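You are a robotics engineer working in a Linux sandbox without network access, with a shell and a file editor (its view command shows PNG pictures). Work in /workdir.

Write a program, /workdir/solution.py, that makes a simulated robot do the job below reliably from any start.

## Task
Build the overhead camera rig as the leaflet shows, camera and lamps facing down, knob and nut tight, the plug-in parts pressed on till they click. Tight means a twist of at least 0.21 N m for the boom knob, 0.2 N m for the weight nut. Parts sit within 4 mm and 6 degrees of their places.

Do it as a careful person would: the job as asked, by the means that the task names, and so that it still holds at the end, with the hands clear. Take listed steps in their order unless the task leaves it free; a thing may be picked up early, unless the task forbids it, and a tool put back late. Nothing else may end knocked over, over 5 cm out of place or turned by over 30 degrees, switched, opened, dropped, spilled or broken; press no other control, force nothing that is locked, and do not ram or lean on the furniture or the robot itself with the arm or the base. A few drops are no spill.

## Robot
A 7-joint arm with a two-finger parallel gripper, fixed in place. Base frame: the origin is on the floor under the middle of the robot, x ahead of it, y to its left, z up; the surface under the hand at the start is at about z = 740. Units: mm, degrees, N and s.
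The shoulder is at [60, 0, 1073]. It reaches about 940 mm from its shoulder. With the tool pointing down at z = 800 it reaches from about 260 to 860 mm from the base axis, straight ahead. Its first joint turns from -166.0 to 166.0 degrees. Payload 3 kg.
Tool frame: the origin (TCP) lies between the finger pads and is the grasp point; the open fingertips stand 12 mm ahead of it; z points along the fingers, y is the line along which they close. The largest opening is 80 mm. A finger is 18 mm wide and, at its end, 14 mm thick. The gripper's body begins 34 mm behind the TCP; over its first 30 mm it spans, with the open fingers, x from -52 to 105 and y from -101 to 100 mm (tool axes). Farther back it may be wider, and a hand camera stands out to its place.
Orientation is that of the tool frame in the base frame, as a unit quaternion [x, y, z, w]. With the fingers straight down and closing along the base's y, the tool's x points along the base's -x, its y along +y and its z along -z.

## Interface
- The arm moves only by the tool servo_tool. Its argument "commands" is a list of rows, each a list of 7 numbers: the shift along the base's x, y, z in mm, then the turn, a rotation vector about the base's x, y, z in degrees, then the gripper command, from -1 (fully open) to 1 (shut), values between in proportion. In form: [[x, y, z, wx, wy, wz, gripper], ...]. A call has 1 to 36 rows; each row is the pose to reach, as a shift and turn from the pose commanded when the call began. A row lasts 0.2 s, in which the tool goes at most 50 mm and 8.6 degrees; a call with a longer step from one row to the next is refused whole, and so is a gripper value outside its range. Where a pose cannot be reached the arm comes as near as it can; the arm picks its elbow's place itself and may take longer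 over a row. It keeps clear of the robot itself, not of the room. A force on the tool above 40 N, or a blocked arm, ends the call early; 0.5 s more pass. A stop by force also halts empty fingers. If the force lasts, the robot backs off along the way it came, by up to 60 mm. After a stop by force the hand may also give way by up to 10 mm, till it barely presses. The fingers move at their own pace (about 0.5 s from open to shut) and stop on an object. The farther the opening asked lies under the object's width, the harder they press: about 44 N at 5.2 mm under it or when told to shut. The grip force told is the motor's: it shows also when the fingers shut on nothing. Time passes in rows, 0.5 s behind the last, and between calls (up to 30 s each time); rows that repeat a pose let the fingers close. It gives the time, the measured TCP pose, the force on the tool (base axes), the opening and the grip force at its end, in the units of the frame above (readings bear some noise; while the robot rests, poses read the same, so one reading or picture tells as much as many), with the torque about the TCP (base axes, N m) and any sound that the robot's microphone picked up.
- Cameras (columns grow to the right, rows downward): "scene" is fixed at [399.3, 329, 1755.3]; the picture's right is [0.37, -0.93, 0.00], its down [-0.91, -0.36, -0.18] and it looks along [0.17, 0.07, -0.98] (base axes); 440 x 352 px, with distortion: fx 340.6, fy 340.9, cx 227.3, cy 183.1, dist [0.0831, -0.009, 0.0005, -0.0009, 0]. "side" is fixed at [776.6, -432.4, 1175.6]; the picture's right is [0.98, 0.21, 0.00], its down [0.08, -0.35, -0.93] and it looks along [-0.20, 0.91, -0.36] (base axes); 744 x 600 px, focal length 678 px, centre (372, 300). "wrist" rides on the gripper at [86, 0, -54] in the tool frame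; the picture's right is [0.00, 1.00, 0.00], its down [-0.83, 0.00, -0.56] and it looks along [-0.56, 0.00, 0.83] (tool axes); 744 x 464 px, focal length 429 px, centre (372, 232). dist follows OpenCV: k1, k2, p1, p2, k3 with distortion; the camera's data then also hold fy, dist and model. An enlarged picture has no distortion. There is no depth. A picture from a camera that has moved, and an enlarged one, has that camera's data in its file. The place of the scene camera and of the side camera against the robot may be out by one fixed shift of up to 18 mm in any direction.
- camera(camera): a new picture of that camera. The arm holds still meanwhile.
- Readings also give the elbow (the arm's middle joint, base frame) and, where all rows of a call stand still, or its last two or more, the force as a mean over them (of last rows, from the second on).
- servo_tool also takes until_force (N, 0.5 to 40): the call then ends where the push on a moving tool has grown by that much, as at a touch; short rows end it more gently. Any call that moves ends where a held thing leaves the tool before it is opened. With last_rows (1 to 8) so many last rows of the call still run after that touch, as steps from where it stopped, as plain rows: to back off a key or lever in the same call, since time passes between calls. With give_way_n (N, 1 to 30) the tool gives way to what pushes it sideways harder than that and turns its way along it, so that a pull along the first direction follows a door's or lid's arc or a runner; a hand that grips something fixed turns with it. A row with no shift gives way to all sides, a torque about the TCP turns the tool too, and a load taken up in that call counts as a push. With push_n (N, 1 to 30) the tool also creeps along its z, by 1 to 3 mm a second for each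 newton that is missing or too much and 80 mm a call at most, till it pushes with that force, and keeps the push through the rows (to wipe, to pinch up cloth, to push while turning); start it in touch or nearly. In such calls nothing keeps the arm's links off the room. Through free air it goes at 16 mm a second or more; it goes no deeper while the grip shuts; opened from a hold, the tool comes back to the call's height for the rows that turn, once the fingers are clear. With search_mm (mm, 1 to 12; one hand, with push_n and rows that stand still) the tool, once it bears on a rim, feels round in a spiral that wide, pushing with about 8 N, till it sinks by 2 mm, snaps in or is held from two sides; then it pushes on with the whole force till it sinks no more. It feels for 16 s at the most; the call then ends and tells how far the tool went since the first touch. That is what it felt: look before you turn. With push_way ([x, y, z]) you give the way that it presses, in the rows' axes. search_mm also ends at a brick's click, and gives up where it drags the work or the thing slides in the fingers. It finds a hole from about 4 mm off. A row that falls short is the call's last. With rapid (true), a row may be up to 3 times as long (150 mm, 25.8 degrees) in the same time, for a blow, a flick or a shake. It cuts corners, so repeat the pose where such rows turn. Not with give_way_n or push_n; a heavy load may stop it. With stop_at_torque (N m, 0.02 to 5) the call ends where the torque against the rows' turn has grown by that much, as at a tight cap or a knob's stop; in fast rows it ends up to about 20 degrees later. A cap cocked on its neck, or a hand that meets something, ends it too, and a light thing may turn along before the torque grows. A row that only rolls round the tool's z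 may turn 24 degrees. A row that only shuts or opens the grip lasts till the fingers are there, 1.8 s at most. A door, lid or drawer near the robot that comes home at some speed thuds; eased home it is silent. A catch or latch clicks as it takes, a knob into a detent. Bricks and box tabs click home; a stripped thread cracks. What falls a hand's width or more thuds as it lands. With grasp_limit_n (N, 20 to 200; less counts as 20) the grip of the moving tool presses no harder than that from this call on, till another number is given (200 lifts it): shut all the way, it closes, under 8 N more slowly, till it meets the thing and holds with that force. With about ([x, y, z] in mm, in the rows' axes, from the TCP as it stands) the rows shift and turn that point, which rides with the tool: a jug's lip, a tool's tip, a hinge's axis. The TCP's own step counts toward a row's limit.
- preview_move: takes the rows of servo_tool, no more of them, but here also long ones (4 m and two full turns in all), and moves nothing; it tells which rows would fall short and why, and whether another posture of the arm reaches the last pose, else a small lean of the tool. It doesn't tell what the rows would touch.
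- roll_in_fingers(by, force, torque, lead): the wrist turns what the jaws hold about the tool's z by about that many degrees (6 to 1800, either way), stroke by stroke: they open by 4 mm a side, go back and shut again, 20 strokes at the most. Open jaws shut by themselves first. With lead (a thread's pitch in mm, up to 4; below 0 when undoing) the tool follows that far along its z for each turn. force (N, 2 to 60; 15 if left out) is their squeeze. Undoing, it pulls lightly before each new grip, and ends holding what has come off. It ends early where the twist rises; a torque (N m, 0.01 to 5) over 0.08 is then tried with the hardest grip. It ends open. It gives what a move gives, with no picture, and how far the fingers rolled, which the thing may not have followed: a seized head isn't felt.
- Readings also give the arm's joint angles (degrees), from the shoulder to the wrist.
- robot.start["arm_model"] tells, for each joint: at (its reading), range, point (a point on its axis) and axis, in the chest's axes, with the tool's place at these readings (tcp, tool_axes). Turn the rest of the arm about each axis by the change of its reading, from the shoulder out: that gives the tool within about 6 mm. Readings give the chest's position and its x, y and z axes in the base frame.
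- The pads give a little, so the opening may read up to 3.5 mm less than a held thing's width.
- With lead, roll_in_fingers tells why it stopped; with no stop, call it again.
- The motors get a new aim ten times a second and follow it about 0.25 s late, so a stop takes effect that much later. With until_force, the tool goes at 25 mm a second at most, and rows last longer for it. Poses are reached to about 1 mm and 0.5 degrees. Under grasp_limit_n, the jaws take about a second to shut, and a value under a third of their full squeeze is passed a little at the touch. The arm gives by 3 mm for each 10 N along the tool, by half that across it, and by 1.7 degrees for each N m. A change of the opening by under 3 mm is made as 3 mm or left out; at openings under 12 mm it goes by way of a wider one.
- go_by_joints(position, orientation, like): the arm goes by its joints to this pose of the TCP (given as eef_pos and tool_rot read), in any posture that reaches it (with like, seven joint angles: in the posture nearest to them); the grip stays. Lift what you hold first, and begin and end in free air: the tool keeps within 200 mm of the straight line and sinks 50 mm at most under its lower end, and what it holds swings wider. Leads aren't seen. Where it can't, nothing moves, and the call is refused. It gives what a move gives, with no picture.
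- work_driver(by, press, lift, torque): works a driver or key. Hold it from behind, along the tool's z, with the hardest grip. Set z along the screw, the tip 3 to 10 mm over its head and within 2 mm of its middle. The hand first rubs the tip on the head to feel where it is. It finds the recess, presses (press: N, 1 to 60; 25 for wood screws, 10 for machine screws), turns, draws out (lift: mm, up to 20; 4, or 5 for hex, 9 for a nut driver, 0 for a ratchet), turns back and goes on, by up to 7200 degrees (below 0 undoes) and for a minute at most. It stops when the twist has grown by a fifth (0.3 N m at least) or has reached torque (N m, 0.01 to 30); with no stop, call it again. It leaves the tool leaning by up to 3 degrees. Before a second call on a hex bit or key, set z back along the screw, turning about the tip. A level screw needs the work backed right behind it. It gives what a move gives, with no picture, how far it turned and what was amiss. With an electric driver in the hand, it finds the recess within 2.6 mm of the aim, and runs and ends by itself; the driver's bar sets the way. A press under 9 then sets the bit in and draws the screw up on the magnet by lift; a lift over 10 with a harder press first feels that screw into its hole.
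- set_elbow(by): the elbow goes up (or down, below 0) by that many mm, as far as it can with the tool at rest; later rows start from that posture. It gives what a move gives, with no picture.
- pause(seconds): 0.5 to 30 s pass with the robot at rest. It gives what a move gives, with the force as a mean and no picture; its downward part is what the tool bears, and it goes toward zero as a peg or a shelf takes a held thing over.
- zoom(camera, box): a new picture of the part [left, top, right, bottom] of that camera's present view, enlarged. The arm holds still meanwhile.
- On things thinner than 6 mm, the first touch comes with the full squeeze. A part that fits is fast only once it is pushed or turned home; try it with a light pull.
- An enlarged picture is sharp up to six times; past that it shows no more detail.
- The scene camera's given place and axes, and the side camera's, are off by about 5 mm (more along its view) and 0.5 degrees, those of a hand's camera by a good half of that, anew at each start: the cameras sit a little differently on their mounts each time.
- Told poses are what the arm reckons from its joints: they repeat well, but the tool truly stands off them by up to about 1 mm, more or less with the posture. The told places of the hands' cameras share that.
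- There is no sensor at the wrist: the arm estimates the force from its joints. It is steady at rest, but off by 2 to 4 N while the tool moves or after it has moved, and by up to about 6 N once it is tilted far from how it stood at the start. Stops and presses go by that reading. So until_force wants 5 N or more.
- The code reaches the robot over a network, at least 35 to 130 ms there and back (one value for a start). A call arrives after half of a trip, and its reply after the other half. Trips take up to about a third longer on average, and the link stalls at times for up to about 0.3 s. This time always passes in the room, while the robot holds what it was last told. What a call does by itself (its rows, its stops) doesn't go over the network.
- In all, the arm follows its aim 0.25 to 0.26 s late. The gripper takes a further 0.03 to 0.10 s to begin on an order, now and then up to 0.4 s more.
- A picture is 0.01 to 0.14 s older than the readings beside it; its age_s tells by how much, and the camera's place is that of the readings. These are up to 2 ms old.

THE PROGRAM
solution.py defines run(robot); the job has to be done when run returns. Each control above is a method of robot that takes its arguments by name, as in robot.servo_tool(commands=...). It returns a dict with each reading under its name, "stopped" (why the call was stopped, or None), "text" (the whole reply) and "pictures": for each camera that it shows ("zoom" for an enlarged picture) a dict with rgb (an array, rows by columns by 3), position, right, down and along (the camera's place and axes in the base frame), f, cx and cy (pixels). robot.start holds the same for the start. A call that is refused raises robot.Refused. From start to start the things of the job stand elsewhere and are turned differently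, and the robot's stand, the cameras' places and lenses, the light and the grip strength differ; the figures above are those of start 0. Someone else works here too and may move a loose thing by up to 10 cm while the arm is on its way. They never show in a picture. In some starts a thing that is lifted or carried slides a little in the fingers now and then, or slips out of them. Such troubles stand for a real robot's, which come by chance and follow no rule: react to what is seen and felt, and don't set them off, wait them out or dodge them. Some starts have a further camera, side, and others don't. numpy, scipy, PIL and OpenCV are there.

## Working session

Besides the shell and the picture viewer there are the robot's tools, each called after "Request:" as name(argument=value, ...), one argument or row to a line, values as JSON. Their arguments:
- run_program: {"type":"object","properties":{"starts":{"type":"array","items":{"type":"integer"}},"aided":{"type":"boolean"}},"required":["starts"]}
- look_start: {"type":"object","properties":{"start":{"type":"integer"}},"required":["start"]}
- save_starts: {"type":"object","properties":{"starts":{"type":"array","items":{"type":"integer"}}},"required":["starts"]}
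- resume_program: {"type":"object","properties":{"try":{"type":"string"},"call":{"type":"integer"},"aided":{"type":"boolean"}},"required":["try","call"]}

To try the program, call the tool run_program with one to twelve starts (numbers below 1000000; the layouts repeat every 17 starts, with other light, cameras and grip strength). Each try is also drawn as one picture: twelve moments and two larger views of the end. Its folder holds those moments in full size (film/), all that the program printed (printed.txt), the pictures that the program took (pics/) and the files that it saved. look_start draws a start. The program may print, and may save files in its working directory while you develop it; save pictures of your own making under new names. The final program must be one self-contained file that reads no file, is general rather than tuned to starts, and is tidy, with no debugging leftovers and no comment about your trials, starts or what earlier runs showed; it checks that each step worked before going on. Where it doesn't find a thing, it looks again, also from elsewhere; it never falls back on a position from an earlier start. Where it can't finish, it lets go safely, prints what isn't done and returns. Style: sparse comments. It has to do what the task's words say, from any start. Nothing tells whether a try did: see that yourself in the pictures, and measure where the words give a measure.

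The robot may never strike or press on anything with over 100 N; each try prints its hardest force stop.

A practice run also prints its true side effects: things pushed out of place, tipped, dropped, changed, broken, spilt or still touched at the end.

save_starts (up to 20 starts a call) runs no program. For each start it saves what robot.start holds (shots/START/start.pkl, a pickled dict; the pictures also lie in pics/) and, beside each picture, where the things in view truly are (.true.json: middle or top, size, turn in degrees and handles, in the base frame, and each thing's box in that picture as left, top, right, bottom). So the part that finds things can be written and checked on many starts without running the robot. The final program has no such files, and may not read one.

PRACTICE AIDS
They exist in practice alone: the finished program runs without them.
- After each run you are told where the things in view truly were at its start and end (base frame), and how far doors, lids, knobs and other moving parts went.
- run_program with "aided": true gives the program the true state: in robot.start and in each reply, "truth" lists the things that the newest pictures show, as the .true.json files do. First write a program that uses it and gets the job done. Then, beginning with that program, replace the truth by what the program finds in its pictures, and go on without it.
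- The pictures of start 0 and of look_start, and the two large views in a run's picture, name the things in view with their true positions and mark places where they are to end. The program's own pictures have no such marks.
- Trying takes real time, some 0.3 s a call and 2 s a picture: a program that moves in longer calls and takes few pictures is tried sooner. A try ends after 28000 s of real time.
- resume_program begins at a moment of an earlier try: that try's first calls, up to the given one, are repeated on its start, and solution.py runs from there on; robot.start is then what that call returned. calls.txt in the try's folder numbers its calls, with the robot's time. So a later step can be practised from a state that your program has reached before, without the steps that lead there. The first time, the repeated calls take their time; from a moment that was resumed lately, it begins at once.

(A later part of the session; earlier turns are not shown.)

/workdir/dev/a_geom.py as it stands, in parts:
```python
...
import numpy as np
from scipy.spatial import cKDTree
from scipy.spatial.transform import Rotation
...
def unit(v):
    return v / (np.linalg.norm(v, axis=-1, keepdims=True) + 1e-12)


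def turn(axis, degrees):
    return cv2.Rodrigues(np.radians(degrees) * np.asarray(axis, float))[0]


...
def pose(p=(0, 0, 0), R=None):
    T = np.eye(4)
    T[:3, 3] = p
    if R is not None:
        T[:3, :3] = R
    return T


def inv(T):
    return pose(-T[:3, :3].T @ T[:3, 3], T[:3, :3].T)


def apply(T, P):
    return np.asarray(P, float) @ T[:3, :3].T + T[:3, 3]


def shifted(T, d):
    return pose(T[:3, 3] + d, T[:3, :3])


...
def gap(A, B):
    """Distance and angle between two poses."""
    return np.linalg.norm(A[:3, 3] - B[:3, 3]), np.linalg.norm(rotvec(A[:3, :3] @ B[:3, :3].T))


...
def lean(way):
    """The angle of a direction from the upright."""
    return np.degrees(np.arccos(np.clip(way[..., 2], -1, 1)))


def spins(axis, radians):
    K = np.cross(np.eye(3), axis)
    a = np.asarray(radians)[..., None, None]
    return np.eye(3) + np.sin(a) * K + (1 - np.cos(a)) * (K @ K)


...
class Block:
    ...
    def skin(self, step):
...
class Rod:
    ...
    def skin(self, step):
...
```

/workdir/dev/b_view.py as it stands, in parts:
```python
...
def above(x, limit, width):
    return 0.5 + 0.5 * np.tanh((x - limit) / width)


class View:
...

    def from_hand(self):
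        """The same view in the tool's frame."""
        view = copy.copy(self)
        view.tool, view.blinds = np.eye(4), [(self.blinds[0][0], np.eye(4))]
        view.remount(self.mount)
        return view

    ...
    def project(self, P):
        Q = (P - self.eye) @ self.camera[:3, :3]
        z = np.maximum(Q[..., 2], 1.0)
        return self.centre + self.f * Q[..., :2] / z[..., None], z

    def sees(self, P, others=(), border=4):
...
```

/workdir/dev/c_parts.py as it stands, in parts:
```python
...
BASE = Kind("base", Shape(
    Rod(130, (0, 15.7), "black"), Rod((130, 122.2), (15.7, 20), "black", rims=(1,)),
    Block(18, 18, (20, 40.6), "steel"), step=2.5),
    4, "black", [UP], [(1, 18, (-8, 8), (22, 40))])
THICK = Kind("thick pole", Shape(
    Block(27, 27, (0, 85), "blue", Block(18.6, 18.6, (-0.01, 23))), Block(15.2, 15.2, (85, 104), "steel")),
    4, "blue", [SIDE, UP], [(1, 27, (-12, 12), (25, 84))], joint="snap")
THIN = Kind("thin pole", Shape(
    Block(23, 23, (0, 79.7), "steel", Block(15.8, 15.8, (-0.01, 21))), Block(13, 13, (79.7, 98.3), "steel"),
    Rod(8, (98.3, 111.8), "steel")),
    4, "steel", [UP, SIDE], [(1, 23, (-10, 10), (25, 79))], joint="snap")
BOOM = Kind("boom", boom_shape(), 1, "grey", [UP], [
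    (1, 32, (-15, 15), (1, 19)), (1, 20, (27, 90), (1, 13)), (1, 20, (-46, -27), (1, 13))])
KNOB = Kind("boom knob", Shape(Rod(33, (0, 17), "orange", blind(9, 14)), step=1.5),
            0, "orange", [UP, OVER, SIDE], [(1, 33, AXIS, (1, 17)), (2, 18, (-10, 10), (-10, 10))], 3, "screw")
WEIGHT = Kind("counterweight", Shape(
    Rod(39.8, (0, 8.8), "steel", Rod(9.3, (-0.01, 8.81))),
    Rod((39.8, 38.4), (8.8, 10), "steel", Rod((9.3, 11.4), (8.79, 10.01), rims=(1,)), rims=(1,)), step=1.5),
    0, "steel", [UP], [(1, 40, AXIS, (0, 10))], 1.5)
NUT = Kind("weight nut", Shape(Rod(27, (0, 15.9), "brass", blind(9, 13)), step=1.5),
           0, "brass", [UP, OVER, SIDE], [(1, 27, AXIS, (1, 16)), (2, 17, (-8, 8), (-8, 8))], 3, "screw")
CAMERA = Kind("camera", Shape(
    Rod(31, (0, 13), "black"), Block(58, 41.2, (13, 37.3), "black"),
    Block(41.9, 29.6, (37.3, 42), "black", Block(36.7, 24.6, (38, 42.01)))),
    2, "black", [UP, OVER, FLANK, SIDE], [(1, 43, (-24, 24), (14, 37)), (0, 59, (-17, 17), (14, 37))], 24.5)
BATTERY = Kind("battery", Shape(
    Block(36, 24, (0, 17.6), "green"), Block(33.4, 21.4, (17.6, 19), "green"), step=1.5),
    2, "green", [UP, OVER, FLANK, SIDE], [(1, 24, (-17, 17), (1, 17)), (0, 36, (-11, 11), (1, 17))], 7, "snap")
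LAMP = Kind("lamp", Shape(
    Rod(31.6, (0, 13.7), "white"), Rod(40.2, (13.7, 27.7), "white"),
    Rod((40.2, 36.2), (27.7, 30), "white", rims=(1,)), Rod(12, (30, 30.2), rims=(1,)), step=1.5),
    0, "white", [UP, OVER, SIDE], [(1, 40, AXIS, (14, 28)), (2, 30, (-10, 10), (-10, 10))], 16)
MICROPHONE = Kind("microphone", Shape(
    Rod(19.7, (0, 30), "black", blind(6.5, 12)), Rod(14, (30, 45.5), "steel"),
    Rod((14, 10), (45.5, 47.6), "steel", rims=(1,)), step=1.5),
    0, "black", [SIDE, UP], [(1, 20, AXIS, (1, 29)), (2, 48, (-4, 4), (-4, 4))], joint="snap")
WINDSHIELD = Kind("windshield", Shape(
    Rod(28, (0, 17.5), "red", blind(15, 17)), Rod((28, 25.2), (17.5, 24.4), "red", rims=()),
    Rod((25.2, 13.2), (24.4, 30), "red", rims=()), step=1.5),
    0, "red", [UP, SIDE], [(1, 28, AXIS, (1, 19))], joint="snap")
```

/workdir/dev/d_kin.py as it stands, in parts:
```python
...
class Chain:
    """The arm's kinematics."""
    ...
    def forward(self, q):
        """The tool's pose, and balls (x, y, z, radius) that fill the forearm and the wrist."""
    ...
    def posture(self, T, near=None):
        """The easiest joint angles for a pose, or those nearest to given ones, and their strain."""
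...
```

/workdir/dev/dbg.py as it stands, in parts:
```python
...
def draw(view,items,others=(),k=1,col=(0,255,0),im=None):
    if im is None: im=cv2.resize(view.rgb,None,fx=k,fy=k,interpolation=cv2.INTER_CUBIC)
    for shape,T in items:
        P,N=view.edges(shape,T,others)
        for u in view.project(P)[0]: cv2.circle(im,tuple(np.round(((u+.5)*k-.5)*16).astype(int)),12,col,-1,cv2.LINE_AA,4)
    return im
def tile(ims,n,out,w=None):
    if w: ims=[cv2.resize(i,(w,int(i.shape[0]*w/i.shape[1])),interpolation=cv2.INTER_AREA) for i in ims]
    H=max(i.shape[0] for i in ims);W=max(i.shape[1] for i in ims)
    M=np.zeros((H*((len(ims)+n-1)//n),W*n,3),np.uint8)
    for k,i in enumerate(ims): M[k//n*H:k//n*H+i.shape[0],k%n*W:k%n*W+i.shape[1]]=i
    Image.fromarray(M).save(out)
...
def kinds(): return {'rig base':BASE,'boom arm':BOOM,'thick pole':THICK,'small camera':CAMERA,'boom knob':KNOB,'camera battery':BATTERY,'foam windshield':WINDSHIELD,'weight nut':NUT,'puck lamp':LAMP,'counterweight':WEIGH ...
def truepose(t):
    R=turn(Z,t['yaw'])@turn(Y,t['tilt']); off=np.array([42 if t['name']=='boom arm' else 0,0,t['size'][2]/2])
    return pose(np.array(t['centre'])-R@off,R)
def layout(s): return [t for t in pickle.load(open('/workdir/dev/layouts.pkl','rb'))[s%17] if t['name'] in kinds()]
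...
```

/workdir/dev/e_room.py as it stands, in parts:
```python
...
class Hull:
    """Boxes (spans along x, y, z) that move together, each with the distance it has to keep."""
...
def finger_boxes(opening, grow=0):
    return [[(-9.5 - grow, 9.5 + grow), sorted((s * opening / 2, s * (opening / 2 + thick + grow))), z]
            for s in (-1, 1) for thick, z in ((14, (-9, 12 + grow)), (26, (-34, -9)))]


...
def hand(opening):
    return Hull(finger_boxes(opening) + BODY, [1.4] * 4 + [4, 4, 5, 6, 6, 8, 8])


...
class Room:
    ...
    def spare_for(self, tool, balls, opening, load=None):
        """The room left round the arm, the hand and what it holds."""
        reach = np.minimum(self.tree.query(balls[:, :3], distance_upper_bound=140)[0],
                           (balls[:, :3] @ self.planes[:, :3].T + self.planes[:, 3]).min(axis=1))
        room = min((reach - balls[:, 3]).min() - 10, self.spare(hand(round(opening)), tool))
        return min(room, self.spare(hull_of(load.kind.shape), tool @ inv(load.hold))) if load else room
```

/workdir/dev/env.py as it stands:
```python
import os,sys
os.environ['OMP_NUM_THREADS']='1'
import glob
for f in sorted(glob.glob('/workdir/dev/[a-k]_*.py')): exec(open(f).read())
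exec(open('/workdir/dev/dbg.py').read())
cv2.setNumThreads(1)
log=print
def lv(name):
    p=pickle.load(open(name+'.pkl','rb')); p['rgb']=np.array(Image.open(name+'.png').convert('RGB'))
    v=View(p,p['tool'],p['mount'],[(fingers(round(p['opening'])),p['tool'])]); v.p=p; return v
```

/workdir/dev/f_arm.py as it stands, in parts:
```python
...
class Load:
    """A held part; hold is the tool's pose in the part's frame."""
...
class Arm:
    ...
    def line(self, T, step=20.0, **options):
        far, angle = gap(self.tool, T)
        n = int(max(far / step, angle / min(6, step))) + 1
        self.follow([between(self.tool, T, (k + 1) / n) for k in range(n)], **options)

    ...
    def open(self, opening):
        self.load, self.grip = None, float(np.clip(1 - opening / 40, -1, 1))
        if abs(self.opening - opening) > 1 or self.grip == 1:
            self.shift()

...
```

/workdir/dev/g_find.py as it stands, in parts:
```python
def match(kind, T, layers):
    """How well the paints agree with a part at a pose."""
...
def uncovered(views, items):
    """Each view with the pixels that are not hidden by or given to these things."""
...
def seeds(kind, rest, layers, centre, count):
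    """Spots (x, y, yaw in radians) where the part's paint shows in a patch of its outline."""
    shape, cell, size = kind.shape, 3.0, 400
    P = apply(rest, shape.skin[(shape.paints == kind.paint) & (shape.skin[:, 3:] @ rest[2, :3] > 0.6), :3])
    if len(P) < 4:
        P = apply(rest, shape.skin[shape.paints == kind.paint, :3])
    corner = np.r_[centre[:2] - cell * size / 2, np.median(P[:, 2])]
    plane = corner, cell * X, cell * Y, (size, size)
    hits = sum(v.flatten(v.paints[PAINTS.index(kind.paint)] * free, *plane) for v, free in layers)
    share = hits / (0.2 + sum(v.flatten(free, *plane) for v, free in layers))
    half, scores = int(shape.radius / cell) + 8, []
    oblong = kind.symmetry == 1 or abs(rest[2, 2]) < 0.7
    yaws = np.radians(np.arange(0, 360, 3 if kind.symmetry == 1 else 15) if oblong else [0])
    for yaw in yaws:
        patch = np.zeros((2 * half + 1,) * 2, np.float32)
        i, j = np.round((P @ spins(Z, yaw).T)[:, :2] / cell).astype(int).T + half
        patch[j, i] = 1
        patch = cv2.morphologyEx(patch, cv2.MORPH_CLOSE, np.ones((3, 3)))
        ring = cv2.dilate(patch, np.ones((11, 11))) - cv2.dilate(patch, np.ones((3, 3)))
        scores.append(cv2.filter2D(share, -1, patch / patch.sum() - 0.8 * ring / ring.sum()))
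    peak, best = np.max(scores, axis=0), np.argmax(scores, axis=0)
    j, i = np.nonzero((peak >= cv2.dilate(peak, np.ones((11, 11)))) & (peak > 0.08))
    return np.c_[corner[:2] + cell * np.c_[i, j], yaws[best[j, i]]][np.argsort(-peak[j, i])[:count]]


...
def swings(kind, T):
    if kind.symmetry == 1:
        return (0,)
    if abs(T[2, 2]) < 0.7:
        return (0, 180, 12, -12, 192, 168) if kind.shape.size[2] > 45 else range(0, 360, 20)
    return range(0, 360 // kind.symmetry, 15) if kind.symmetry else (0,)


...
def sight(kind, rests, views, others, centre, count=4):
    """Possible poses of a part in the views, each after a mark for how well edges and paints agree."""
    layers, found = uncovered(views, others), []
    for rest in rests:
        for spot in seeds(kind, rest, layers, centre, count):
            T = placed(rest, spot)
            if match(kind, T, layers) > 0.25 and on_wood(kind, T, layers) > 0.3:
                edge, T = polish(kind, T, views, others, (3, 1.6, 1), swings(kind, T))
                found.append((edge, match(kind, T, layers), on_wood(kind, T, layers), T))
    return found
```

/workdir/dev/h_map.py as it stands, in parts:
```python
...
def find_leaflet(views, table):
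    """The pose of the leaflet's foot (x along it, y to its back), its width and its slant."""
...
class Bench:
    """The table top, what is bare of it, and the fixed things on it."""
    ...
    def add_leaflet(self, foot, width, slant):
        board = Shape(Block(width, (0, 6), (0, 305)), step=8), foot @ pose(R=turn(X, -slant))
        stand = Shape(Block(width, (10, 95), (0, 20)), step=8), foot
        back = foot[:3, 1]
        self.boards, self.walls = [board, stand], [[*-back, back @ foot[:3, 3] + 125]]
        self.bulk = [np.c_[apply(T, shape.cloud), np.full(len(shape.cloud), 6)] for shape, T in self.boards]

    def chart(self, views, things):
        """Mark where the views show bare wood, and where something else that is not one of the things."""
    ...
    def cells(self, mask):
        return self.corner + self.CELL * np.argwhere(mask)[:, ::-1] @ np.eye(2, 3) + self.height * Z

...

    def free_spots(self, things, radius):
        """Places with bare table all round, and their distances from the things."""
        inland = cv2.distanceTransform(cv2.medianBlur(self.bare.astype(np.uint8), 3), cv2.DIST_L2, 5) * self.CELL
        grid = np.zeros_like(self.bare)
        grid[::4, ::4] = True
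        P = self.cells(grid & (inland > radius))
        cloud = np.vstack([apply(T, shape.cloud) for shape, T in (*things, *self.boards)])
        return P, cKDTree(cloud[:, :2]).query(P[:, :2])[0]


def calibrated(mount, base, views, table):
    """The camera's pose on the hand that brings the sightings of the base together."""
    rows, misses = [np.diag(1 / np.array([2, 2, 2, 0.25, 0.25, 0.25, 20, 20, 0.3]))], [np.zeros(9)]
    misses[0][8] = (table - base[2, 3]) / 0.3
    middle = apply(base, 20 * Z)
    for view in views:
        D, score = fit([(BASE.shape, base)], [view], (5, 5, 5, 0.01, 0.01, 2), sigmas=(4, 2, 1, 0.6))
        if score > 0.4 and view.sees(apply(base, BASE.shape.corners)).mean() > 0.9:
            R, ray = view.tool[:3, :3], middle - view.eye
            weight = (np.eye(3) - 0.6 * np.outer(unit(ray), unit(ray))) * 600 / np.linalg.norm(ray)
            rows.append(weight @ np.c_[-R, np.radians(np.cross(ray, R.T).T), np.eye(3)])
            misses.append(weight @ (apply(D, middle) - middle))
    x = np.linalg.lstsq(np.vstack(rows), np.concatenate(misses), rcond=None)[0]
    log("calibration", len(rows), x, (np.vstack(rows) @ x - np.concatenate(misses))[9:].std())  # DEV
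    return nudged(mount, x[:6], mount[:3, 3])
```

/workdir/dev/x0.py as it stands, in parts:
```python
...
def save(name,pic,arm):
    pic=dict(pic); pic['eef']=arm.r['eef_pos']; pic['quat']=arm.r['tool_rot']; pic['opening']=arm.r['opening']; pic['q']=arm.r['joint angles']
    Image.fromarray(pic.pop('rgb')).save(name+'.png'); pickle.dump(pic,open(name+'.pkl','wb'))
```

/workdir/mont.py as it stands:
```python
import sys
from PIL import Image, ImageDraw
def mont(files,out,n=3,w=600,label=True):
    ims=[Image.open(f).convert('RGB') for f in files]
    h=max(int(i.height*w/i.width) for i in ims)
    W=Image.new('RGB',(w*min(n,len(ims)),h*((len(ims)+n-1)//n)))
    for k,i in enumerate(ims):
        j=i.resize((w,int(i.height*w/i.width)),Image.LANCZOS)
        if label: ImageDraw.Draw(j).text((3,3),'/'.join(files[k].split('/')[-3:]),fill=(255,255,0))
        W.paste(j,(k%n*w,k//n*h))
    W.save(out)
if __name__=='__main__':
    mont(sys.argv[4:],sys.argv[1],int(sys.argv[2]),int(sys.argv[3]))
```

```bash
cd /workdir/dev && cat > t10.py <<'E'
exec(open('/workdir/dev/env.py').read())
ims=[]
for s in (35,37,38,39):
    d=glob.glob(f'/workdir/runs/01[89]_start{s}')[0]
    views=[lv(f'{d}/sv{k}') for k in range(5)]
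    L=layout(s); U=truepose([t for t in L if t['name']=='foam windshield'][0]); c=U[:3,3]
    lay=uncovered(views,[])
    sd=seeds(WINDSHIELD,shifted(WINDSHIELD.rests[0],740*Z),lay,c,3); print(s,c,sd[:,:2]-c[:2],match(WINDSHIELD,U,lay))
    for v in views:
        if v.sees(c[None])[0]:
            u=v.project(c+10*Z)[0].astype(int); im=np.pad(draw(v,[(WINDSHIELD.shape,U)],k=1),((50,50),(50,50),(0,0))); ims.append(cv2.resize(im[u[1]:u[1]+100,u[0]:u[0]+100],None,fx=2,fy=2))
tile(ims,7,'/tmp/m.png')
E
python3 t10.py
```

```text
35 [797. 131. 740.] [[ -12.    3.]
 [ 483. -402.]
 [ 426. -444.]] 0.8085166433734853
37 [ 605. -532.  740.] [[ -12.    9.]
 [ 129. -558.]
 [  48. -558.]] 0.6954118148113341
38 [ 834. -425.  740.] [[ -3.   9.]
 [519. -36.]
 [ 96. 399.]] 0.7068686635695296
39 [ 662. -491.  740.] [[  -9.    9.]
 [ 255.  447.]
 [ 462. -441.]] 0.8201441797612181
```

View /tmp/m.png

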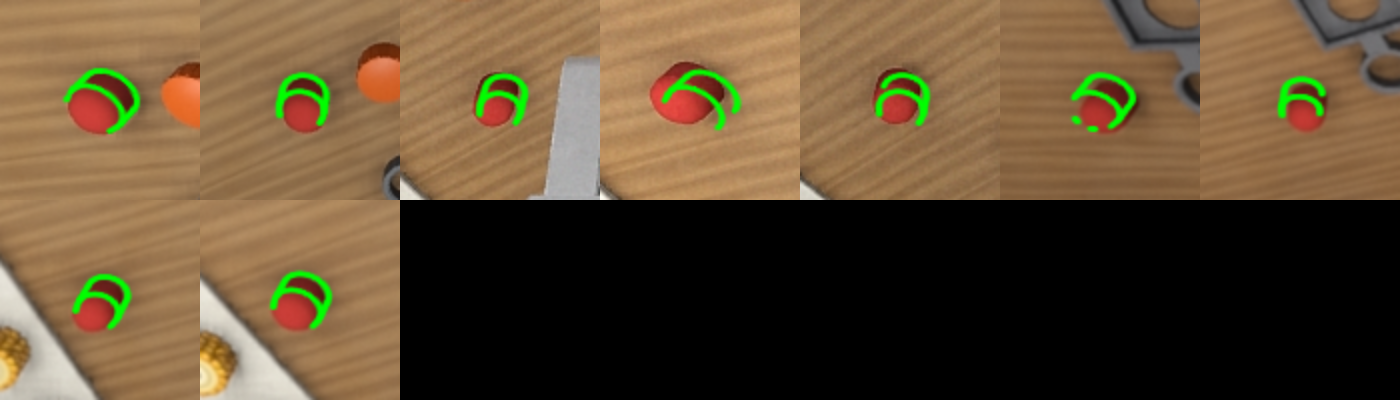

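```bash
cd /workdir && for s in 34 35 36 37 38 39; do python3 -c "
import json,glob
for f in sorted(glob.glob('runs/018_start$s/pics/*wrist.json'))[1:2]: d=json.load(open(f)); print($s,{k:v for k,v in d.items() if k not in('position','right','down','along')})"; done; python3 - <<'E'
import pickle
for s in range(17):
    st=pickle.load(open(f'/workdir/shots/{s}/start.pkl','rb')); w=st['pictures']['wrist']; print(s,w['rgb'].shape,w['f'],w['cx'],w['cy'],w.get('dist'),end=' | ')
E
cat runs/018_start37/calls.txt | cut -c1-150 | head -24
```

```text
34 {'f': 428.7, 'cx': 372.0, 'cy': 232.0, 'age_s': 0.041}
35 {'f': 428.7, 'cx': 372.0, 'cy': 232.0, 'age_s': 0.106}
36 {'f': 428.7, 'cx': 372.0, 'cy': 232.0, 'age_s': 0.021}
37 {'f': 428.7, 'cx': 372.0, 'cy': 232.0, 'age_s': 0.071}
38 {'f': 428.7, 'cx': 372.0, 'cy': 232.0, 'age_s': 0.022}
39 {'f': 428.7, 'cx': 372.0, 'cy': 232.0, 'age_s': 0.04}
0 (464, 744, 3) 428.7 372.0 232.0 None | 1 (464, 744, 3) 428.7 372.0 232.0 None | 2 (464, 744, 3) 428.7 372.0 232.0 None | 3 (464, 744, 3) 428.7 372.0 232.0 None | 4 (464, 744, 3) 428.7 372.0 232.0 None | 5 (464, 744, 3) 428.7 372.0 232.0 None | 6 (464, 744, 3) 428.7 372.0 232.0 None | 7 (464, 744, 3) 428.7 372.0 232.0 None | 8 (464, 744, 3) 428.7 372.0 232.0 None | 9 (464, 744, 3) 428.7 372.0 232.0 None | 10 (464, 744, 3) 428.7 372.0 232.0 None | 11 (464, 744, 3) 428.7 372.0 232.0 None | 12 (464, 744, 3) 428.7 372.0 232.0 None | 13 (464, 744, 3) 428.7 372.0 232.0 None | 14 (464, 744, 3) 428.7 372.0 232.0 None | 15 (464, 744, 3) 428.7 372.0 232.0 None | 16 (464, 744, 3) 428.7 372.0 232.0 None | 1 1.4 s servo_tool
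2 3.7 s servo_tool
3 5.4 s go_by_joints
4 6.6 s servo_tool
5 6.6 s camera
6 9.4 s servo_tool
7 10.7 s go_by_joints
8 11.8 s servo_tool
9 11.9 s camera
10 13.9 s servo_tool
11 15.0 s servo_tool
12 15.1 s camera
13 17.5 s servo_tool
14 18.6 s servo_tool
15 18.7 s camera
16 21.1 s servo_tool
17 22.3 s go_by_joints
18 23.5 s servo_tool
19 23.5 s camera
20 23.8 s camera
21 27.1 s servo_tool
22 28.3 s servo_tool
23 28.4 s camera
24 32.4 s servo_tool
```

```bash
cd /workdir/dev && python3 - <<'E'
s=open('g_find.py').read()
s=s.replace('''    P = apply(rest, shape.skin[(shape.paints == kind.paint) & (shape.skin[:, 3:] @ rest[2, :3] > 0.6), :3])
    if len(P) < 4:
        P = apply(rest, shape.skin[shape.paints == kind.paint, :3])
    corner = np.r_[centre[:2] - cell * size / 2, np.median(P[:, 2])]
''','''    shown = shape.skin[:, 3:] @ rest[2, :3] > (0.6 if kind.paint == "steel" else -0.5)
    P = apply(rest, shape.skin[shown & (shape.paints == kind.paint), :3])
    corner = np.r_[centre[:2] - cell * size / 2, P[:, 2].mean()]
''')
s=s.replace("(3, 1.6, 1), swings(kind, T))","(4, 2, 1), swings(kind, T))")
open('g_find.py','w').write(s)
s=open('b_view.py').read()
s=s.replace('''    def from_hand(self):
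        """The same view in the tool's frame."""
        view = copy.copy(self)
        view.tool, view.blinds = np.eye(4), [(self.blinds[0][0], np.eye(4))]
''','''    def at(self, tool):
        """The same view as if the tool stood at another pose."""
        view = copy.copy(self)
        view.tool, view.blinds = tool, [(shape, tool @ inv(self.tool) @ T) for shape, T in self.blinds]
''')
open('b_view.py','w').write(s)
E
cat > i_plan.py <<'E'


def grid(spans, step, most):
    lines = [np.linspace(lo, hi, min(most, int((hi - lo) / step) // 2 * 2 + 1)) for lo, hi in spans]
    return np.array(list(itertools.product(*lines)))


@functools.cache
def holds(kind):
    """The tool's poses in a part's frame that grip it, with their widths, costs and a number for each bearing."""
    found = []
    for rank, (axis, width, *spans) in enumerate(kind.grips):
        plane, y = np.delete(np.eye(3), axis, axis=0), np.eye(3)[axis]
        origin = y * kind.shape.middle
        face = grid(spans, 1, 31) @ plane + origin
        tcps = grid([(lo - 10.5, hi + 10.5) for lo, hi in spans], 1.4, 25) @ plane + origin
        for angle, flip in itertools.product(np.radians(np.arange(0, 360, 15)), (1, -1)):
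            z = np.array([np.cos(angle), np.sin(angle)]) @ plane
            R = np.c_[np.cross(flip * y, z), flip * y, z]
            u, w = ((face @ way) - (tcps @ way)[:, None] for way in (R[:, 0], z))
            touch = (np.abs(u) < 8.5) & (w > -8.5) & (w < 11.5)
            share = touch / (touch.sum(axis=1, keepdims=True) + 1e-9)
            mean_u, mean_w = (share * u).sum(axis=1), (share * w).sum(axis=1)
            length = np.sqrt(12 * np.abs((share * (u ** 2 + w ** 2)).sum(axis=1) - mean_u ** 2 - mean_w ** 2))
            own = kind.shape.cloud[::3] @ R - (tcps @ R)[:, None]
            fouls = np.any((own[..., 2] < -31) & (np.abs(own[..., 0]) < 25), axis=1)
            cost = 30 / (length + 0.1) + np.abs(mean_u) / 3 + np.abs(mean_w) / 8 + 1.5 * (rank > 0)
            cost += np.linalg.norm(tcps[:, :2], axis=1) / 12
            bearing = len(found) and found[-1][3] + 1
            found += [(pose(tcps[i], R), width, cost[i], bearing) for i in np.flatnonzero((length > 6) & ~fouls)]
    return [np.array(column) for column in zip(*found)]


def lean_cost(degrees):
    return degrees / 25 + (degrees / 45) ** 3


@dataclasses.dataclass
class Stance:
    """How the hand stands at a part: back leads the open hand away, lift the loaded one."""

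    T: np.ndarray
    load: Load
    opening: float
    back: np.ndarray
    lift: float
    q: np.ndarray
    cost: float

    @property
    def tool(self):
        return self.T @ self.load.hold


class Stand:
    """The poses that a part may have at one end of a move, among other things; a seat has a lead."""

    def __init__(self, chain, bench, kind, poses, others, lead=None):
        self.chain, self.bench, self.kind, self.lead = chain, bench, kind, lead
        self.poses = np.array([T @ S for T in poses for S in kind.alike()])
        self.room = bench.room(others)

    def rough_costs(self):
        """For each pose and hold the cost of the hand's lean; infinite where the hand is too low."""
        H, widths = holds(self.kind)[:2]
        floors, index = np.unique(self.poses[:, 2].round(3), axis=0, return_inverse=True)
        costs = []
        for floor in floors - (0, 0, 0, self.bench.height):
            planes = floor @ H
            leaning = lean(-planes[:, :3])
            ok = leaning < 78
            ok[ok] = hand(int(widths.max()) + 8).above(planes[ok]) > -0.05
            costs.append(np.where(ok, lean_cost(leaning), np.inf))
        costs = np.array(costs)[index.ravel()]
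        if self.lead:
            costs[:, Hull(finger_boxes(40), self.kind.skirt).above(H[:, 2]) < -0.05] = np.inf
            if self.kind.joint == "screw":
                costs[:, (H[:, 2, 2] > -0.99) | (np.linalg.norm(H[:, :2, 3], axis=1) > 0.1)] = np.inf
        return costs

    def stance(self, T, load):
        """The stance for one pose and hold, or None."""
        tool, lift = T @ load.hold, (self.lead or 12) + 8
        q, strain = self.chain.posture(tool)
        if strain > 11:
            return None
        own = apply(inv(load.hold), self.kind.shape.cloud)

        def spare(shift, opening, loaded=False):
            moved = shifted(tool, shift)
            there, strain = self.chain.posture(moved, q)
            if strain > 14 or np.abs(there - q).max() > 40:
                return -1
            room = self.room.spare_for(moved, self.chain.forward(there)[1], opening, load if loaded else None)
            return room if loaded else min(room, 5 + hand(opening).spare(own - shift @ tool[:3, :3]) * 10)

        for clear in (4,) if self.lead else (7, 4):
            opening = int(min(load.width + 2 * clear, 80))
            room = spare(0 * Z, opening)
            if room < 0 or spare(lift * Z, load.width, True) < 0 or spare(lift / 2 * Z, opening) < -99:
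                continue
            for back in (-tool[:3, 2], Z):
                if all(spare(far * back, opening) >= 0 for far in (60, 30, 12)):
                    cost = strain / 2 + lean_cost(lean(-tool[:3, 2])) + 2 * (1 - room / 6).clip(0)
                    return Stance(T, load, opening, 60 * back, lift, q, cost + (clear < 7 and not self.lead))
        return None

    def best(self, load, rough=None):
        """The cheapest stance for a hold, or None."""
        tools = self.poses @ load.hold
        rough = np.where(tools[:, 2, 2] < -0.15, lean_cost(lean(-tools[:, :3, 2])), np.inf) if rough is None else rough
        easy = [self.chain.posture(tool)[1] / 2 + r if r < np.inf else r for tool, r in zip(tools, rough)]
        best = None
        for i in np.argsort(easy):
            if easy[i] >= (best.cost - 0.3 if best else np.inf):
                break
            stance = self.stance(self.poses[i], load)
            if stance and (not best or stance.cost < best.cost):
                best = stance
        return best


def transfer(*stands, patience=60):
    """The cheapest stances, one at each stand, that share a hold; None if there are none."""
    kind = stands[0].kind
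    H, widths, costs, bearings = holds(kind)
    rough = [stand.rough_costs() for stand in stands]
    least = costs + sum(r.min(axis=0) for r in rough)
    tried, best, best_cost = {}, None, np.inf
    for i in np.argsort(least):
        if least[i] >= best_cost - 0.5 or not patience:
            break
        alike = tried.setdefault(bearings[i], [])
        if len(alike) > 2 or any(np.linalg.norm(H[i, :3, 3] - p) < 4 for p in alike):
            continue
        alike.append(H[i, :3, 3])
        patience = min(patience - 1, 6) if best else patience - 1
        stances = []
        for stand, r in zip(stands, rough):
            stances.append(stand.best(Load(kind, H[i], widths[i]), r[:, i]))
            if not stances[-1]:
                break
        else:
            cost = costs[i] + sum(stance.cost for stance in stances)
            if cost < best_cost:
                best, best_cost = stances, cost
    return best


def find_way(chain, room, start, goal, opening, load):
    """Postures between which the arm can swing from one posture to another; None if no way is found."""
    ends = [chain.forward(q) for q in (start, goal)]
    given = [min(12, room.spare_for(*end, opening, load)) - 1 for end in ends]
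    nodes = [start, goal]
    for q, (T, _) in zip((start, goal), ends):
        inward = unit((chain.shoulder - T[:3, 3]) * (1, 1, 0))
        high = max(chain.shoulder[2] + 90 - T[2, 3], 20)
        ways = [50 * Z, 120 * Z, high * Z, -70 * T[:3, 2], -160 * T[:3, 2], 70 * inward + 50 * Z, 120 * inward + high * Z]
        home = pose(chain.shoulder + 100 * Z - 430 * inward, np.c_[inward, np.cross(inward, Z), -Z])
        options = [chain.posture(shifted(T, way), q) for way in ways] + [chain.posture(home)]
        nodes += [there for there, strain in options if strain < 14]
    spots = np.array([chain.forward(q)[0][:3, 3] for q in nodes])
    lengths = np.linalg.norm(spots - spots[:, None], axis=2) + np.abs(nodes - np.array(nodes)[:, None]).max(axis=2) + 90

    @functools.cache
    def clear(a, b):
        n = int(lengths[a, b] - 90 + np.abs(nodes[a] - nodes[b]).max()) // 14 + 2
        for s in np.random.default_rng(0).permutation(n + 1) / n:
            T, balls = chain.forward(nodes[a] + s * (nodes[b] - nodes[a]))
            need = min(11, *(g + 0.15 * np.dot(gap(T, end[0]), (1, 1)) for g, end in zip(given, ends)))
            near_self = np.linalg.norm((T[:3, 3] - chain.shoulder)[:2]) < 270
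            if near_self or T[2, 2] > -0.1 or room.spare_for(T, balls, opening, load) < need:
                return False
        return True

    while True:
        far, before = dijkstra(lengths, indices=1, return_predecessors=True)
        if far[0] == np.inf:
            return None
        way = [0]
        while way[-1] != 1:
            way.append(before[way[-1]])
        blocked = next(((a, b) for a, b in zip(way, way[1:]) if not clear(min(a, b), max(a, b))), None)
        if not blocked:
            return [nodes[i] for i in way[1:]]
        lengths[blocked] = lengths[blocked[::-1]] = np.inf


class Part:
    """A place in the rig, and the pose of the thing that is meant for it (None while unknown)."""

    def __init__(self, kind, parent=None, at=(0, 0, 0), lead=0):
        self.kind, self.parent, self.at, self.lead = kind, parent, at, lead
        self.T, self.built, self.fast = None, False, kind.joint == "loose"

    @property
    def item(self):
        return self.kind.shape, self.T

    @property
    def seat(self):
        return (self.parent.T if self.parent.built else self.parent.seat) @ pose(self.at)


def parts_list():
    """The parts in the leaflet's order; the lead is how far each slides into its seat."""
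    base = Part(BASE)
    thick = Part(THICK, base, (0, 0, 20), 21)
    thin = Part(THIN, thick, (0, 0, 85), 19)
    boom = Part(BOOM, thin, (0, 0, 79.8), 32)
    camera = Part(CAMERA, boom, (135, 0, -9), 23)
    microphone = Part(MICROPHONE, boom, (62, 0, 13.6), 11)
    return [
        base, thick, thin, boom, Part(KNOB, thin, (0, 0, 99.6), 13),
        *(Part(WEIGHT, boom, (-70, 0, 13.6 + 10 * k), 42 - 10 * k) for k in range(3)),
        Part(NUT, boom, (-70, 0, 43.6), 12), camera, Part(BATTERY, camera, (0, 0, 38), 5),
        *(Part(LAMP, boom, (135, side * 62, -2.2), 14) for side in (1, -1)),
        microphone, Part(WINDSHIELD, microphone, (0, 0, 30), 18)]
E
sed -i 's/^from scipy.spatial import cKDTree/from scipy.sparse.csgraph import dijkstra\nfrom scipy.spatial import cKDTree/' a_geom.py
sed -i 's/ or spare(lift \/ 2 \* Z, opening) < -99:/:/' i_plan.py
cat > t11.py <<'E'
exec(open('/workdir/dev/env.py').read())
chain=Chain(pickle.load(open('/workdir/shots/0/start.pkl','rb')))
def world(s):
    d=glob.glob(f'/workdir/runs/01[89]_start{s}')[0]
    V=[lv(f'{d}/sv{k}') for k in range(5)]; L=layout(s); c=np.mean([t['centre'] for t in L],axis=0)
    B=Bench(740,c); B.add_leaflet(*find_leaflet(V[2:],740)); parts=parts_list()
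    for t in L:
        p=next(p for p in parts if p.kind is kinds()[t['name']] and p.T is None); U=truepose(t)
        p.T=shifted(U,(740-apply(U,p.kind.shape.corners)[:,2].min())*Z)
    B.chart(V,[p.item for p in parts]); return B,parts
if __name__=='__main__':
  for s in map(int,sys.argv[1:]):
    B,parts0=world(s)
    for k in range(4):
        parts=copy.deepcopy(parts0,{id(p.kind):p.kind for p in parts0}); parts[0].T=parts[0].T@pose(R=turn(Z,90*k)); parts[0].built=True; line=[]; t0=time.time()
        az=np.degrees(np.arctan2(parts[0].T[1,0],parts[0].T[0,0])-np.arctan2(parts[0].T[1,3],parts[0].T[0,3]-60))
        for p in parts[1:]:
            o=[x.item for x in parts if x is not p]
            a=Stand(chain,B,p.kind,[p.T],o); b=Stand(chain,B,p.kind,[p.seat],o,p.lead)
            r=transfer(a,b)
            line.append(p.kind.name[:3]+(f'{r[0].cost+r[1].cost:.0f}' if r else '!'+('p' if transfer(a) else 'NOPICK')+('' if transfer(b) else 'NOSEAT')))
            p.T=p.seat; p.built=True
        print(s,f'{(az+180)%360-180:.0f}',f'{time.time()-t0:.0f}s',' '.join(line),flush=True)
E
(timeout 500 python3 t11.py 34 35 36 & timeout 500 python3 t11.py 37 38 39; wait) 2>&1 | sort
```

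```text
34 -168 23s thi8 thi0 boo!NOPICK boo0 cou3 cou4 cou4 wei!p cam!NOPICK bat!NOPICK lam1 lam1 mic!NOPICK win5
34 -78 24s thi8 thi0 boo!NOPICK boo!p cou3 cou4 cou!NOPICK wei2 cam!NOPICK bat1 lam1 lam1 mic12 win3
34 102 19s thi8 thi0 boo!NOPICK boo0 cou3 cou!NOPICK cou3 wei0 cam!NOPICK bat1 lam2 lam2 mic13 win2
34 12 16s thi8 thi0 boo!NOPICK boo0 cou3 cou4 cou3 wei2 cam!NOPICK bat3 lam1 lam2 mic10 win2
35 -160 19s thi8 thi0 boo!NOPICK boo0 cou5 cou5 cou5 wei!pNOSEAT cam0 bat3 lam1 lam3 mic8 win2
35 -70 22s thi8 thi0 boo!NOPICK boo0 cou3 cou3 cou3 wei0 cam4 bat4 lam!pNOSEAT lam5 mic8 win3
35 110 20s thi8 thi0 boo!NOPICK boo0 cou4 cou4 cou4 wei!pNOSEAT cam0 bat1 lam1 lam!NOPICK mic8 win2
35 20 23s thi8 thi0 boo!NOPICK boo0 cou3 cou3 cou3 wei0 cam!pNOSEAT bat11 lam8 lam!pNOSEAT mic8 win4
36 -168 24s thi9 thi1 boo3 boo0 cou3 cou3 cou3 wei2 cam0 bat!NOPICK lam2 lam1 mic!NOPICK win0
36 -78 18s thi9 thi1 boo3 boo0 cou5 cou4 cou4 wei2 cam0 bat!NOPICK lam2 lam1 mic!NOPICK win2
36 102 45s thi9 thi1 boo3 boo1 cou4 cou!NOPICK cou!NOPICK wei!p cam0 bat!NOPICK lam!p lam1 mic!p win2
36 12 20s thi9 thi1 boo3 boo0 cou5 cou4 cou4 wei2 cam0 bat!NOPICK lam1 lam1 mic!p win2
37 -158 18s thi8 thi0 boo4 boo2 cou4 cou3 cou3 wei2 cam2 bat3 lam2 lam1 mic9 win2
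37 -68 27s thi8 thi0 boo3 boo!p cou3 cou3 cou3 wei0 cam0 bat!NOPICK lam1 lam1 mic9 win3
37 112 22s thi8 thi0 boo3 boo0 cou!NOPICK cou5 cou3 wei!p cam4 bat3 lam2 lam1 mic9 win2
37 22 18s thi8 thi0 boo3 boo0 cou3 cou3 cou3 wei0 cam0 bat3 lam1 lam1 mic9 win2
38 -168 26s thi8 thi0 boo2 boo!NOPICK cou!NOPICK cou4 cou3 wei1 cam0 bat4 lam1 lam1 mic9 win!NOPICK
38 -78 23s thi8 thi0 boo2 boo0 cou4 cou4 cou4 wei!p cam0 bat!NOPICK lam1 lam1 mic!NOPICK win!NOPICK
38 102 29s thi8 thi0 boo2 boo0 cou4 cou4 cou!NOPICK wei!p cam0 bat7 lam2 lam2 mic12 win!NOPICK
38 12 28s thi8 thi0 boo2 boo!p cou4 cou5 cou3 wei!p cam0 bat5 lam1 lam1 mic9 win11
39 -156 22s thi12 thi0 boo2 boo0 cou!NOPICK cou6 cou3 wei0 cam5 bat1 lam1 lam2 mic9 win0
39 -66 22s thi12 thi0 boo2 boo0 cou3 cou6 cou3 wei2 cam0 bat1 lam2 lam2 mic8 win0
39 114 31s thi12 thi0 boo2 boo0 cou4 cou6 cou3 wei!p cam0 bat1 lam2 lam9 mic8 win0
39 24 24s thi12 thi0 boo3 boo0 cou3 cou6 cou3 wei0 cam3 bat3 lam2 lam7 mic8 win0
```

```bash
cd /workdir/dev && cat > t12.py <<'E'
__name__='x'; exec(open('/workdir/dev/t11.py').read())
def why(s,idx,k=0,n=14):
    B,parts=world(s); parts[0].T=parts[0].T@pose(R=turn(Z,90*k)); parts[0].built=True
    for p in parts[1:idx]: p.T=p.seat; p.built=True
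    p=parts[idx]; a=Stand(chain,B,p.kind,[p.T],[x.item for x in parts if x is not p])
    H,W,C,Bg=holds(p.kind); r=a.rough_costs(); least=C+r.min(axis=0); seen=set(); rows=[]
    for i in np.argsort(least):
        if least[i]==np.inf: break
        for j in range(len(a.poses)):
            if (Bg[i],j) in seen or r[j,i]==np.inf: continue
            seen.add((Bg[i],j)); T=a.poses[j]@H[i]; q,st=chain.posture(T)
            if st>25: continue
            balls=chain.forward(q)[1]; R=a.room; h=hand(int(W[i]+8))
            P=apply(inv(T),R.points); out=np.maximum(h.lo-P[:,None],P[:,None]-h.hi).clip(0); D=np.linalg.norm(out,axis=2)-h.margins-R.extra[:,None]; pi,bi=np.unravel_index(D.argmin(),D.shape)
            ball=(R.tree.query(balls[:,:3])[0]-balls[:,3]-10)
            rows.append((min(D.min(),ball.min(),11-st),f"lean{lean(-T[:3,2]):.0f} w{W[i]} z{T[2,3]-740:.0f} strain{st:.0f} hand{D.min():.0f}(box{bi} at {R.points[pi].round()}) ball{ball.min():.0f}#{ball.argmin()} own{h.spare(apply(inv(H[i]),p.kind.shape.cloud)):.1f} st={a.stance(a.poses[j],Load(p.kind,H[i],W[i])) is not None} rank{len({b for b,_ in seen})}"))
    print(s,p.kind.name,p.T[:3,3].round(),len(H),len(rows))
    for r in sorted(rows,reverse=True)[:n]: print('  ',r[1])
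why(34,3,n=4); why(34,9,n=4); why(36,10,n=4); why(36,13,3,n=3); why(38,14,n=3)
E
python3 t12.py
```

```text
34 boom [786. 363. 740.] 27374 5
   lean15 w20 z16 strain8 hand-6(box7 at [698. 443. 777.]) ball-18#0 own-0.9 st=False rank26
   lean15 w20 z16 strain8 hand9(box9 at [629. 363. 840.]) ball-18#0 own-3.0 st=False rank25
   lean30 w32 z26 strain7 hand-6(box7 at [697. 441. 763.]) ball-20#5 own-5.8 st=False rank10
   lean30 w32 z16 strain10 hand8(box9 at [629. 363. 840.]) ball-25#0 own-5.0 st=False rank7
34 camera [683. 458. 740.] 31838 40
   lean75 w59 z42 strain2 hand4(box5 at [573. 412. 760.]) ball1#0 own3.1 st=False rank32
   lean75 w59 z42 strain2 hand4(box5 at [573. 412. 760.]) ball1#0 own3.1 st=False rank31
   lean60 w59 z26 strain1 hand-2(box4 at [610. 382. 799.]) ball-7#5 own3.1 st=False rank28
   lean60 w59 z26 strain1 hand-2(box4 at [610. 382. 799.]) ball-7#5 own3.1 st=False rank27
36 battery [804. -81. 740.] 41872 38
   lean0 w36 z14 strain0 hand1(box4 at [ 886. -156.  780.]) ball-6#5 own2.6 st=False rank7
   lean0 w36 z14 strain0 hand1(box4 at [ 886. -156.  780.]) ball-6#5 own2.6 st=False rank8
   lean0 w24 z14 strain0 hand-10(box9 at [915. -60. 859.]) ball-6#5 own2.6 st=False rank2
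   lean0 w24 z14 strain0 hand-10(box9 at [915. -60. 859.]) ball-6#5 own2.6 st=False rank1
36 microphone [ 538. -276.  750.] 21364 260
   lean30 w48 z17 strain0 hand49(box9 at [ 511. -401.  769.]) ball40#0 own2.8 st=True rank64
   lean30 w48 z17 strain0 hand49(box9 at [ 511. -401.  769.]) ball40#0 own2.8 st=True rank64
   lean30 w48 z17 strain0 hand49(box9 at [ 511. -401.  769.]) ball40#0 own2.8 st=True rank64
38 windshield [ 834. -425.  740.] 8608 16
   lean60 w28 z25 strain13 hand-0(box9 at [ 727. -540.  772.]) ball-6#2 own2.6 st=False rank14
   lean60 w28 z25 strain13 hand-0(box9 at [ 727. -540.  772.]) ball-6#2 own2.6 st=False rank13
   lean60 w28 z25 strain16 hand18(box4 at [ 899. -322.  766.]) ball-18#2 own2.6 st=False rank13
```

```bash
cd /workdir/dev && python3 - <<'E'
s=open('i_plan.py').read()
s=s.replace('''        H, widths = holds(self.kind)[:2]
        floors, index = np.unique(self.poses[:, 2].round(3), axis=0, return_inverse=True)
        costs = []
        for floor in floors - (0, 0, 0, self.bench.height):
            planes = floor @ H
            leaning = lean(-planes[:, :3])
            ok = leaning < 78
            ok[ok] = hand(int(widths.max()) + 8).above(planes[ok]) > -0.05
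            costs.append(np.where(ok, lean_cost(leaning), np.inf))
        costs = np.array(costs)[index.ravel()]
''','''        H, widths = holds(self.kind)[:2]
        floors, index = np.unique(self.poses[:, 2].round(3), axis=0, return_inverse=True)
        costs = []
        for floor in floors - (0, 0, 0, self.bench.height):
            planes = floor @ H
            leaning = lean(-planes[:, :3])
            ok = (leaning < 78) & (planes[:, 3] > 13)
            ok[ok] = hand(int(widths.max()) + 8).above(planes[ok]) > -0.05
            costs.append(np.where(ok, lean_cost(leaning), np.inf))
        costs = np.array(costs, np.float32)[index.ravel()]
''')
s=s.replace('''    def best(self, load, rough=None):
        """The cheapest stance for a hold, or None."""
        tools = self.poses @ load.hold
        rough = np.where(tools[:, 2, 2] < -0.15, lean_cost(lean(-tools[:, :3, 2])), np.inf) if rough is None else rough
        easy = [self.chain.posture(tool)[1] / 2 + r if r < np.inf else r for tool, r in zip(tools, rough)]
''','''    def best(self, load):
        """The cheapest stance for a hold, or None."""
        tools, hull = self.poses @ load.hold, hand(int(min(load.width + 8, 80)))
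        easy = np.full(len(tools), np.inf)
        for i, tool in enumerate(tools):
            low = hull.above(tool[2] - (0, 0, 0, self.bench.height)) < -0.05
            if tool[2, 2] < -0.15 and not low and self.room.spare(hull, tool) > -0.05:
                easy[i] = self.chain.posture(tool)[1] / 2 + lean_cost(lean(-tool[:3, 2]))
''')
s=s.replace("if room < 0 or spare(lift","if room < -0.05 or spare(lift")
s=s.replace("def transfer(*stands, patience=60):","def transfer(*stands):")
s=s.replace('''    rough = [stand.rough_costs() for stand in stands]
    least = costs + sum(r.min(axis=0) for r in rough)
    tried, best, best_cost = {}, None, np.inf
''','''    least = costs + sum(stand.rough_costs().min(axis=0) for stand in stands)
    tried, best, best_cost, patience = {}, None, np.inf, 12
''')
s=s.replace("patience = min(patience - 1, 6) if best else patience - 1","patience -= bool(best)")
s=s.replace('''        for stand, r in zip(stands, rough):
            stances.append(stand.best(Load(kind, H[i], widths[i]), r[:, i]))''','''        for stand in stands:
            stances.append(stand.best(Load(kind, H[i], widths[i])))''')
s=s.replace('''def find_way(''','''def roomy_sites(bench, shoulder, things):
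    """Poses for the rig's base, the best first: well on the table and out of the arm's way to the things."""
    P, inland = bench.spots()
    P = P[(inland(P) > 90) & (np.abs(np.linalg.norm((P - shoulder)[:, :2], axis=1) - 550) < 110)]
    cloud = np.vstack([apply(T, shape.corners) for shape, T in things])[:, :2]
    lanes = cKDTree(np.vstack([cloud + far * unit(shoulder[:2] - cloud) for far in range(0, 250, 40)]))
    P = P[cKDTree(cloud).query(P[:, :2])[0] > 100]
    yaws = np.radians(np.arange(0, 360, 15))
    outline = np.array([[0, 0, 0], [-90, 0, 0], [70, 0, 0], [145, 70, 0], [145, -70, 0]])
    F = P[:, None, None] + outline @ spins(Z, yaws).transpose(0, 2, 1)
    reach = np.abs(np.linalg.norm((F - shoulder)[..., :2], axis=-1) - 550).max(axis=2)
    mark = lanes.query(F[..., :2])[0].min(axis=2).clip(0, 150) + inland(F).min(axis=2).clip(0, 160)
    mark = mark - (reach - 90).clip(0) - 0.1 * np.linalg.norm(P[:, :2] - cloud.mean(axis=0), axis=1)[:, None]
    return [pose(P[i], spins(Z, yaws[mark[i].argmax()])) for i in np.argsort(-mark.max(axis=1))]


def parking_spots(bench, shoulder, things, kind, near):
    """A few free places on the table that are easy to reach."""
    P, inland = bench.spots()
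    cloud = np.vstack([apply(T, shape.cloud) for shape, T in things])
    room = cKDTree(cloud[:, :2]).query(P[:, :2])[0] - kind.shape.radius
    high = cKDTree(np.vstack([cloud[cloud[:, 2] > bench.height + 70, :2], shoulder[:2]])).query(P[:, :2])[0]
    reach = np.abs(np.linalg.norm((P - shoulder)[:, :2], axis=1) - 540)
    mark = room.clip(0, 90) + high.clip(0, 200) / 2 + inland(P).clip(0, 150) / 2 - (reach - 60).clip(0)
    mark -= 0.1 * np.linalg.norm(P - near, axis=1)
    mark[(room < 20) | (inland(P) < kind.shape.radius + 30)] = -np.inf
    spots = []
    while len(spots) < 3 and mark.max(initial=-np.inf) > -np.inf:
        spots.append(P[mark.argmax()])
        mark[np.linalg.norm(P - spots[-1], axis=1) < 90] = -np.inf
    return spots


def find_way(''')
open('i_plan.py','w').write(s)
s=open('h_map.py').read()
a=s.index('    def free_spots'); b=s.index('def calibrated')
s=s[:a]+'''    def spots(self):
        """A grid of places on the bare table, and a function that tells how far the table is bare round a place."""
        bare = cv2.morphologyEx(self.bare.astype(np.uint8), cv2.MORPH_CLOSE, np.ones((4, 4))) & ~self.clutter
        far = cv2.distanceTransform(bare.astype(np.uint8), cv2.DIST_L2, 5) * self.CELL
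        lattice = np.zeros_like(self.bare)
        lattice[::4, ::4] = True

        def inland(P):
            i, j = np.moveaxis(np.round((P - self.corner) / self.CELL).astype(int).clip(0, self.SIZE - 1), -1, 0)[:2]
            return far[j, i]

        return self.cells(lattice & (far > 30)), inland


'''+s[b:]
open('h_map.py','w').write(s)
E
cat > t11.py <<'E'
exec(open('/workdir/dev/env.py').read())
chain=Chain(pickle.load(open('/workdir/shots/0/start.pkl','rb')))
def world(s):
    d=glob.glob(f'/workdir/runs/01[89]_start{s}')[0]
    V=[lv(f'{d}/sv{k}') for k in range(5)]; L=layout(s); c=np.mean([t['centre'] for t in L],axis=0)
    B=Bench(740,c); B.add_leaflet(*find_leaflet(V[2:],740)); parts=parts_list()
    for t in L:
        p=next(p for p in parts if p.kind is kinds()[t['name']] and p.T is None); U=truepose(t)
        p.T=shifted(U,(740-apply(U,p.kind.shape.corners)[:,2].min())*Z)
    B.chart(V,[p.item for p in parts]); return B,parts
if __name__=='__main__':
  for s in map(int,sys.argv[1:]):
        B,parts=world(s); t0=time.time(); o=[x.item for x in parts[1:]]
        site=roomy_sites(B,chain.shoulder,o)[0]
        r=transfer(Stand(chain,B,BASE,[parts[0].T],o),Stand(chain,B,BASE,[site],o))
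        M=np.dstack([B.clutter*255,B.bare*160,B.bare*0]).astype(np.uint8)
        def dot(P,c):
            i,j=np.round((P-B.corner)/5).astype(int).clip(0,319).T[:2]; M[j,i]=c
        for x in parts: dot(apply(x.T,x.kind.shape.cloud),(255,255,255))
        line=[f'base{r and round(r[0].cost+r[1].cost)} by{gap(site,parts[0].T)[0]:.0f}']
        parts[0].T=site; parts[0].built=True
        for p in parts[1:]:
            o=[x.item for x in parts if x is not p]
            a=Stand(chain,B,p.kind,[p.T],o); b=Stand(chain,B,p.kind,[p.seat],o,p.lead)
            r=transfer(a,b)
            line.append(p.kind.name[:3]+(f'{r[0].cost+r[1].cost:.0f}' if r else '!'+('p' if transfer(a) else 'NOPICK')+('' if transfer(b) else 'NOSEAT')))
            p.T=p.seat; p.built=True
        for x in parts: dot(apply(x.T,x.kind.shape.cloud),(0,0,255))
        dot(chain.shoulder+[[0,0,0],[5,0,0],[0,5,0],[5,5,0]],(255,255,0)); Image.fromarray(M[::-1]).save(f'/tmp/site{s}.png')
        print(s,f'{time.time()-t0:.0f}s',' '.join(line),flush=True)
E
(timeout 500 python3 t11.py 34 35 36 & timeout 500 python3 t11.py 37 38 39; wait) 2>&1 | sort; python3 ../mont.py /tmp/m.png 3 400 /tmp/site3?.png
```

```text
34 23s base0 by297 thi8 thi0 boo5 boo1 cou3 cou4 cou5 wei0 cam0 bat3 lam2 lam1 mic12 win12
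35 24s base0 by420 thi8 thi0 boo3 boo!p cou3 cou3 cou3 wei4 cam2 bat1 lam1 lam3 mic!NOPICK win6
36 23s base0 by34 thi9 thi1 boo3 boo0 cou!NOPICK cou3 cou3 wei0 cam0 bat12 lam1 lam1 mic!NOPICK win3
37 28s base0 by34 thi8 thi0 boo3 boo0 cou!NOPICK cou5 cou3 wei!p cam8 bat4 lam2 lam1 mic9 win2
38 31s base0 by25 thi8 thi0 boo3 boo!p cou4 cou4 cou3 wei!p cam0 bat12 lam1 lam1 mic!p win!NOPICK
39 26s base0 by446 thi10 thi0 boo2 boo!NOPICK cou3 cou6 cou3 wei0 cam3 bat4 lam1 lam2 mic8 win0
```

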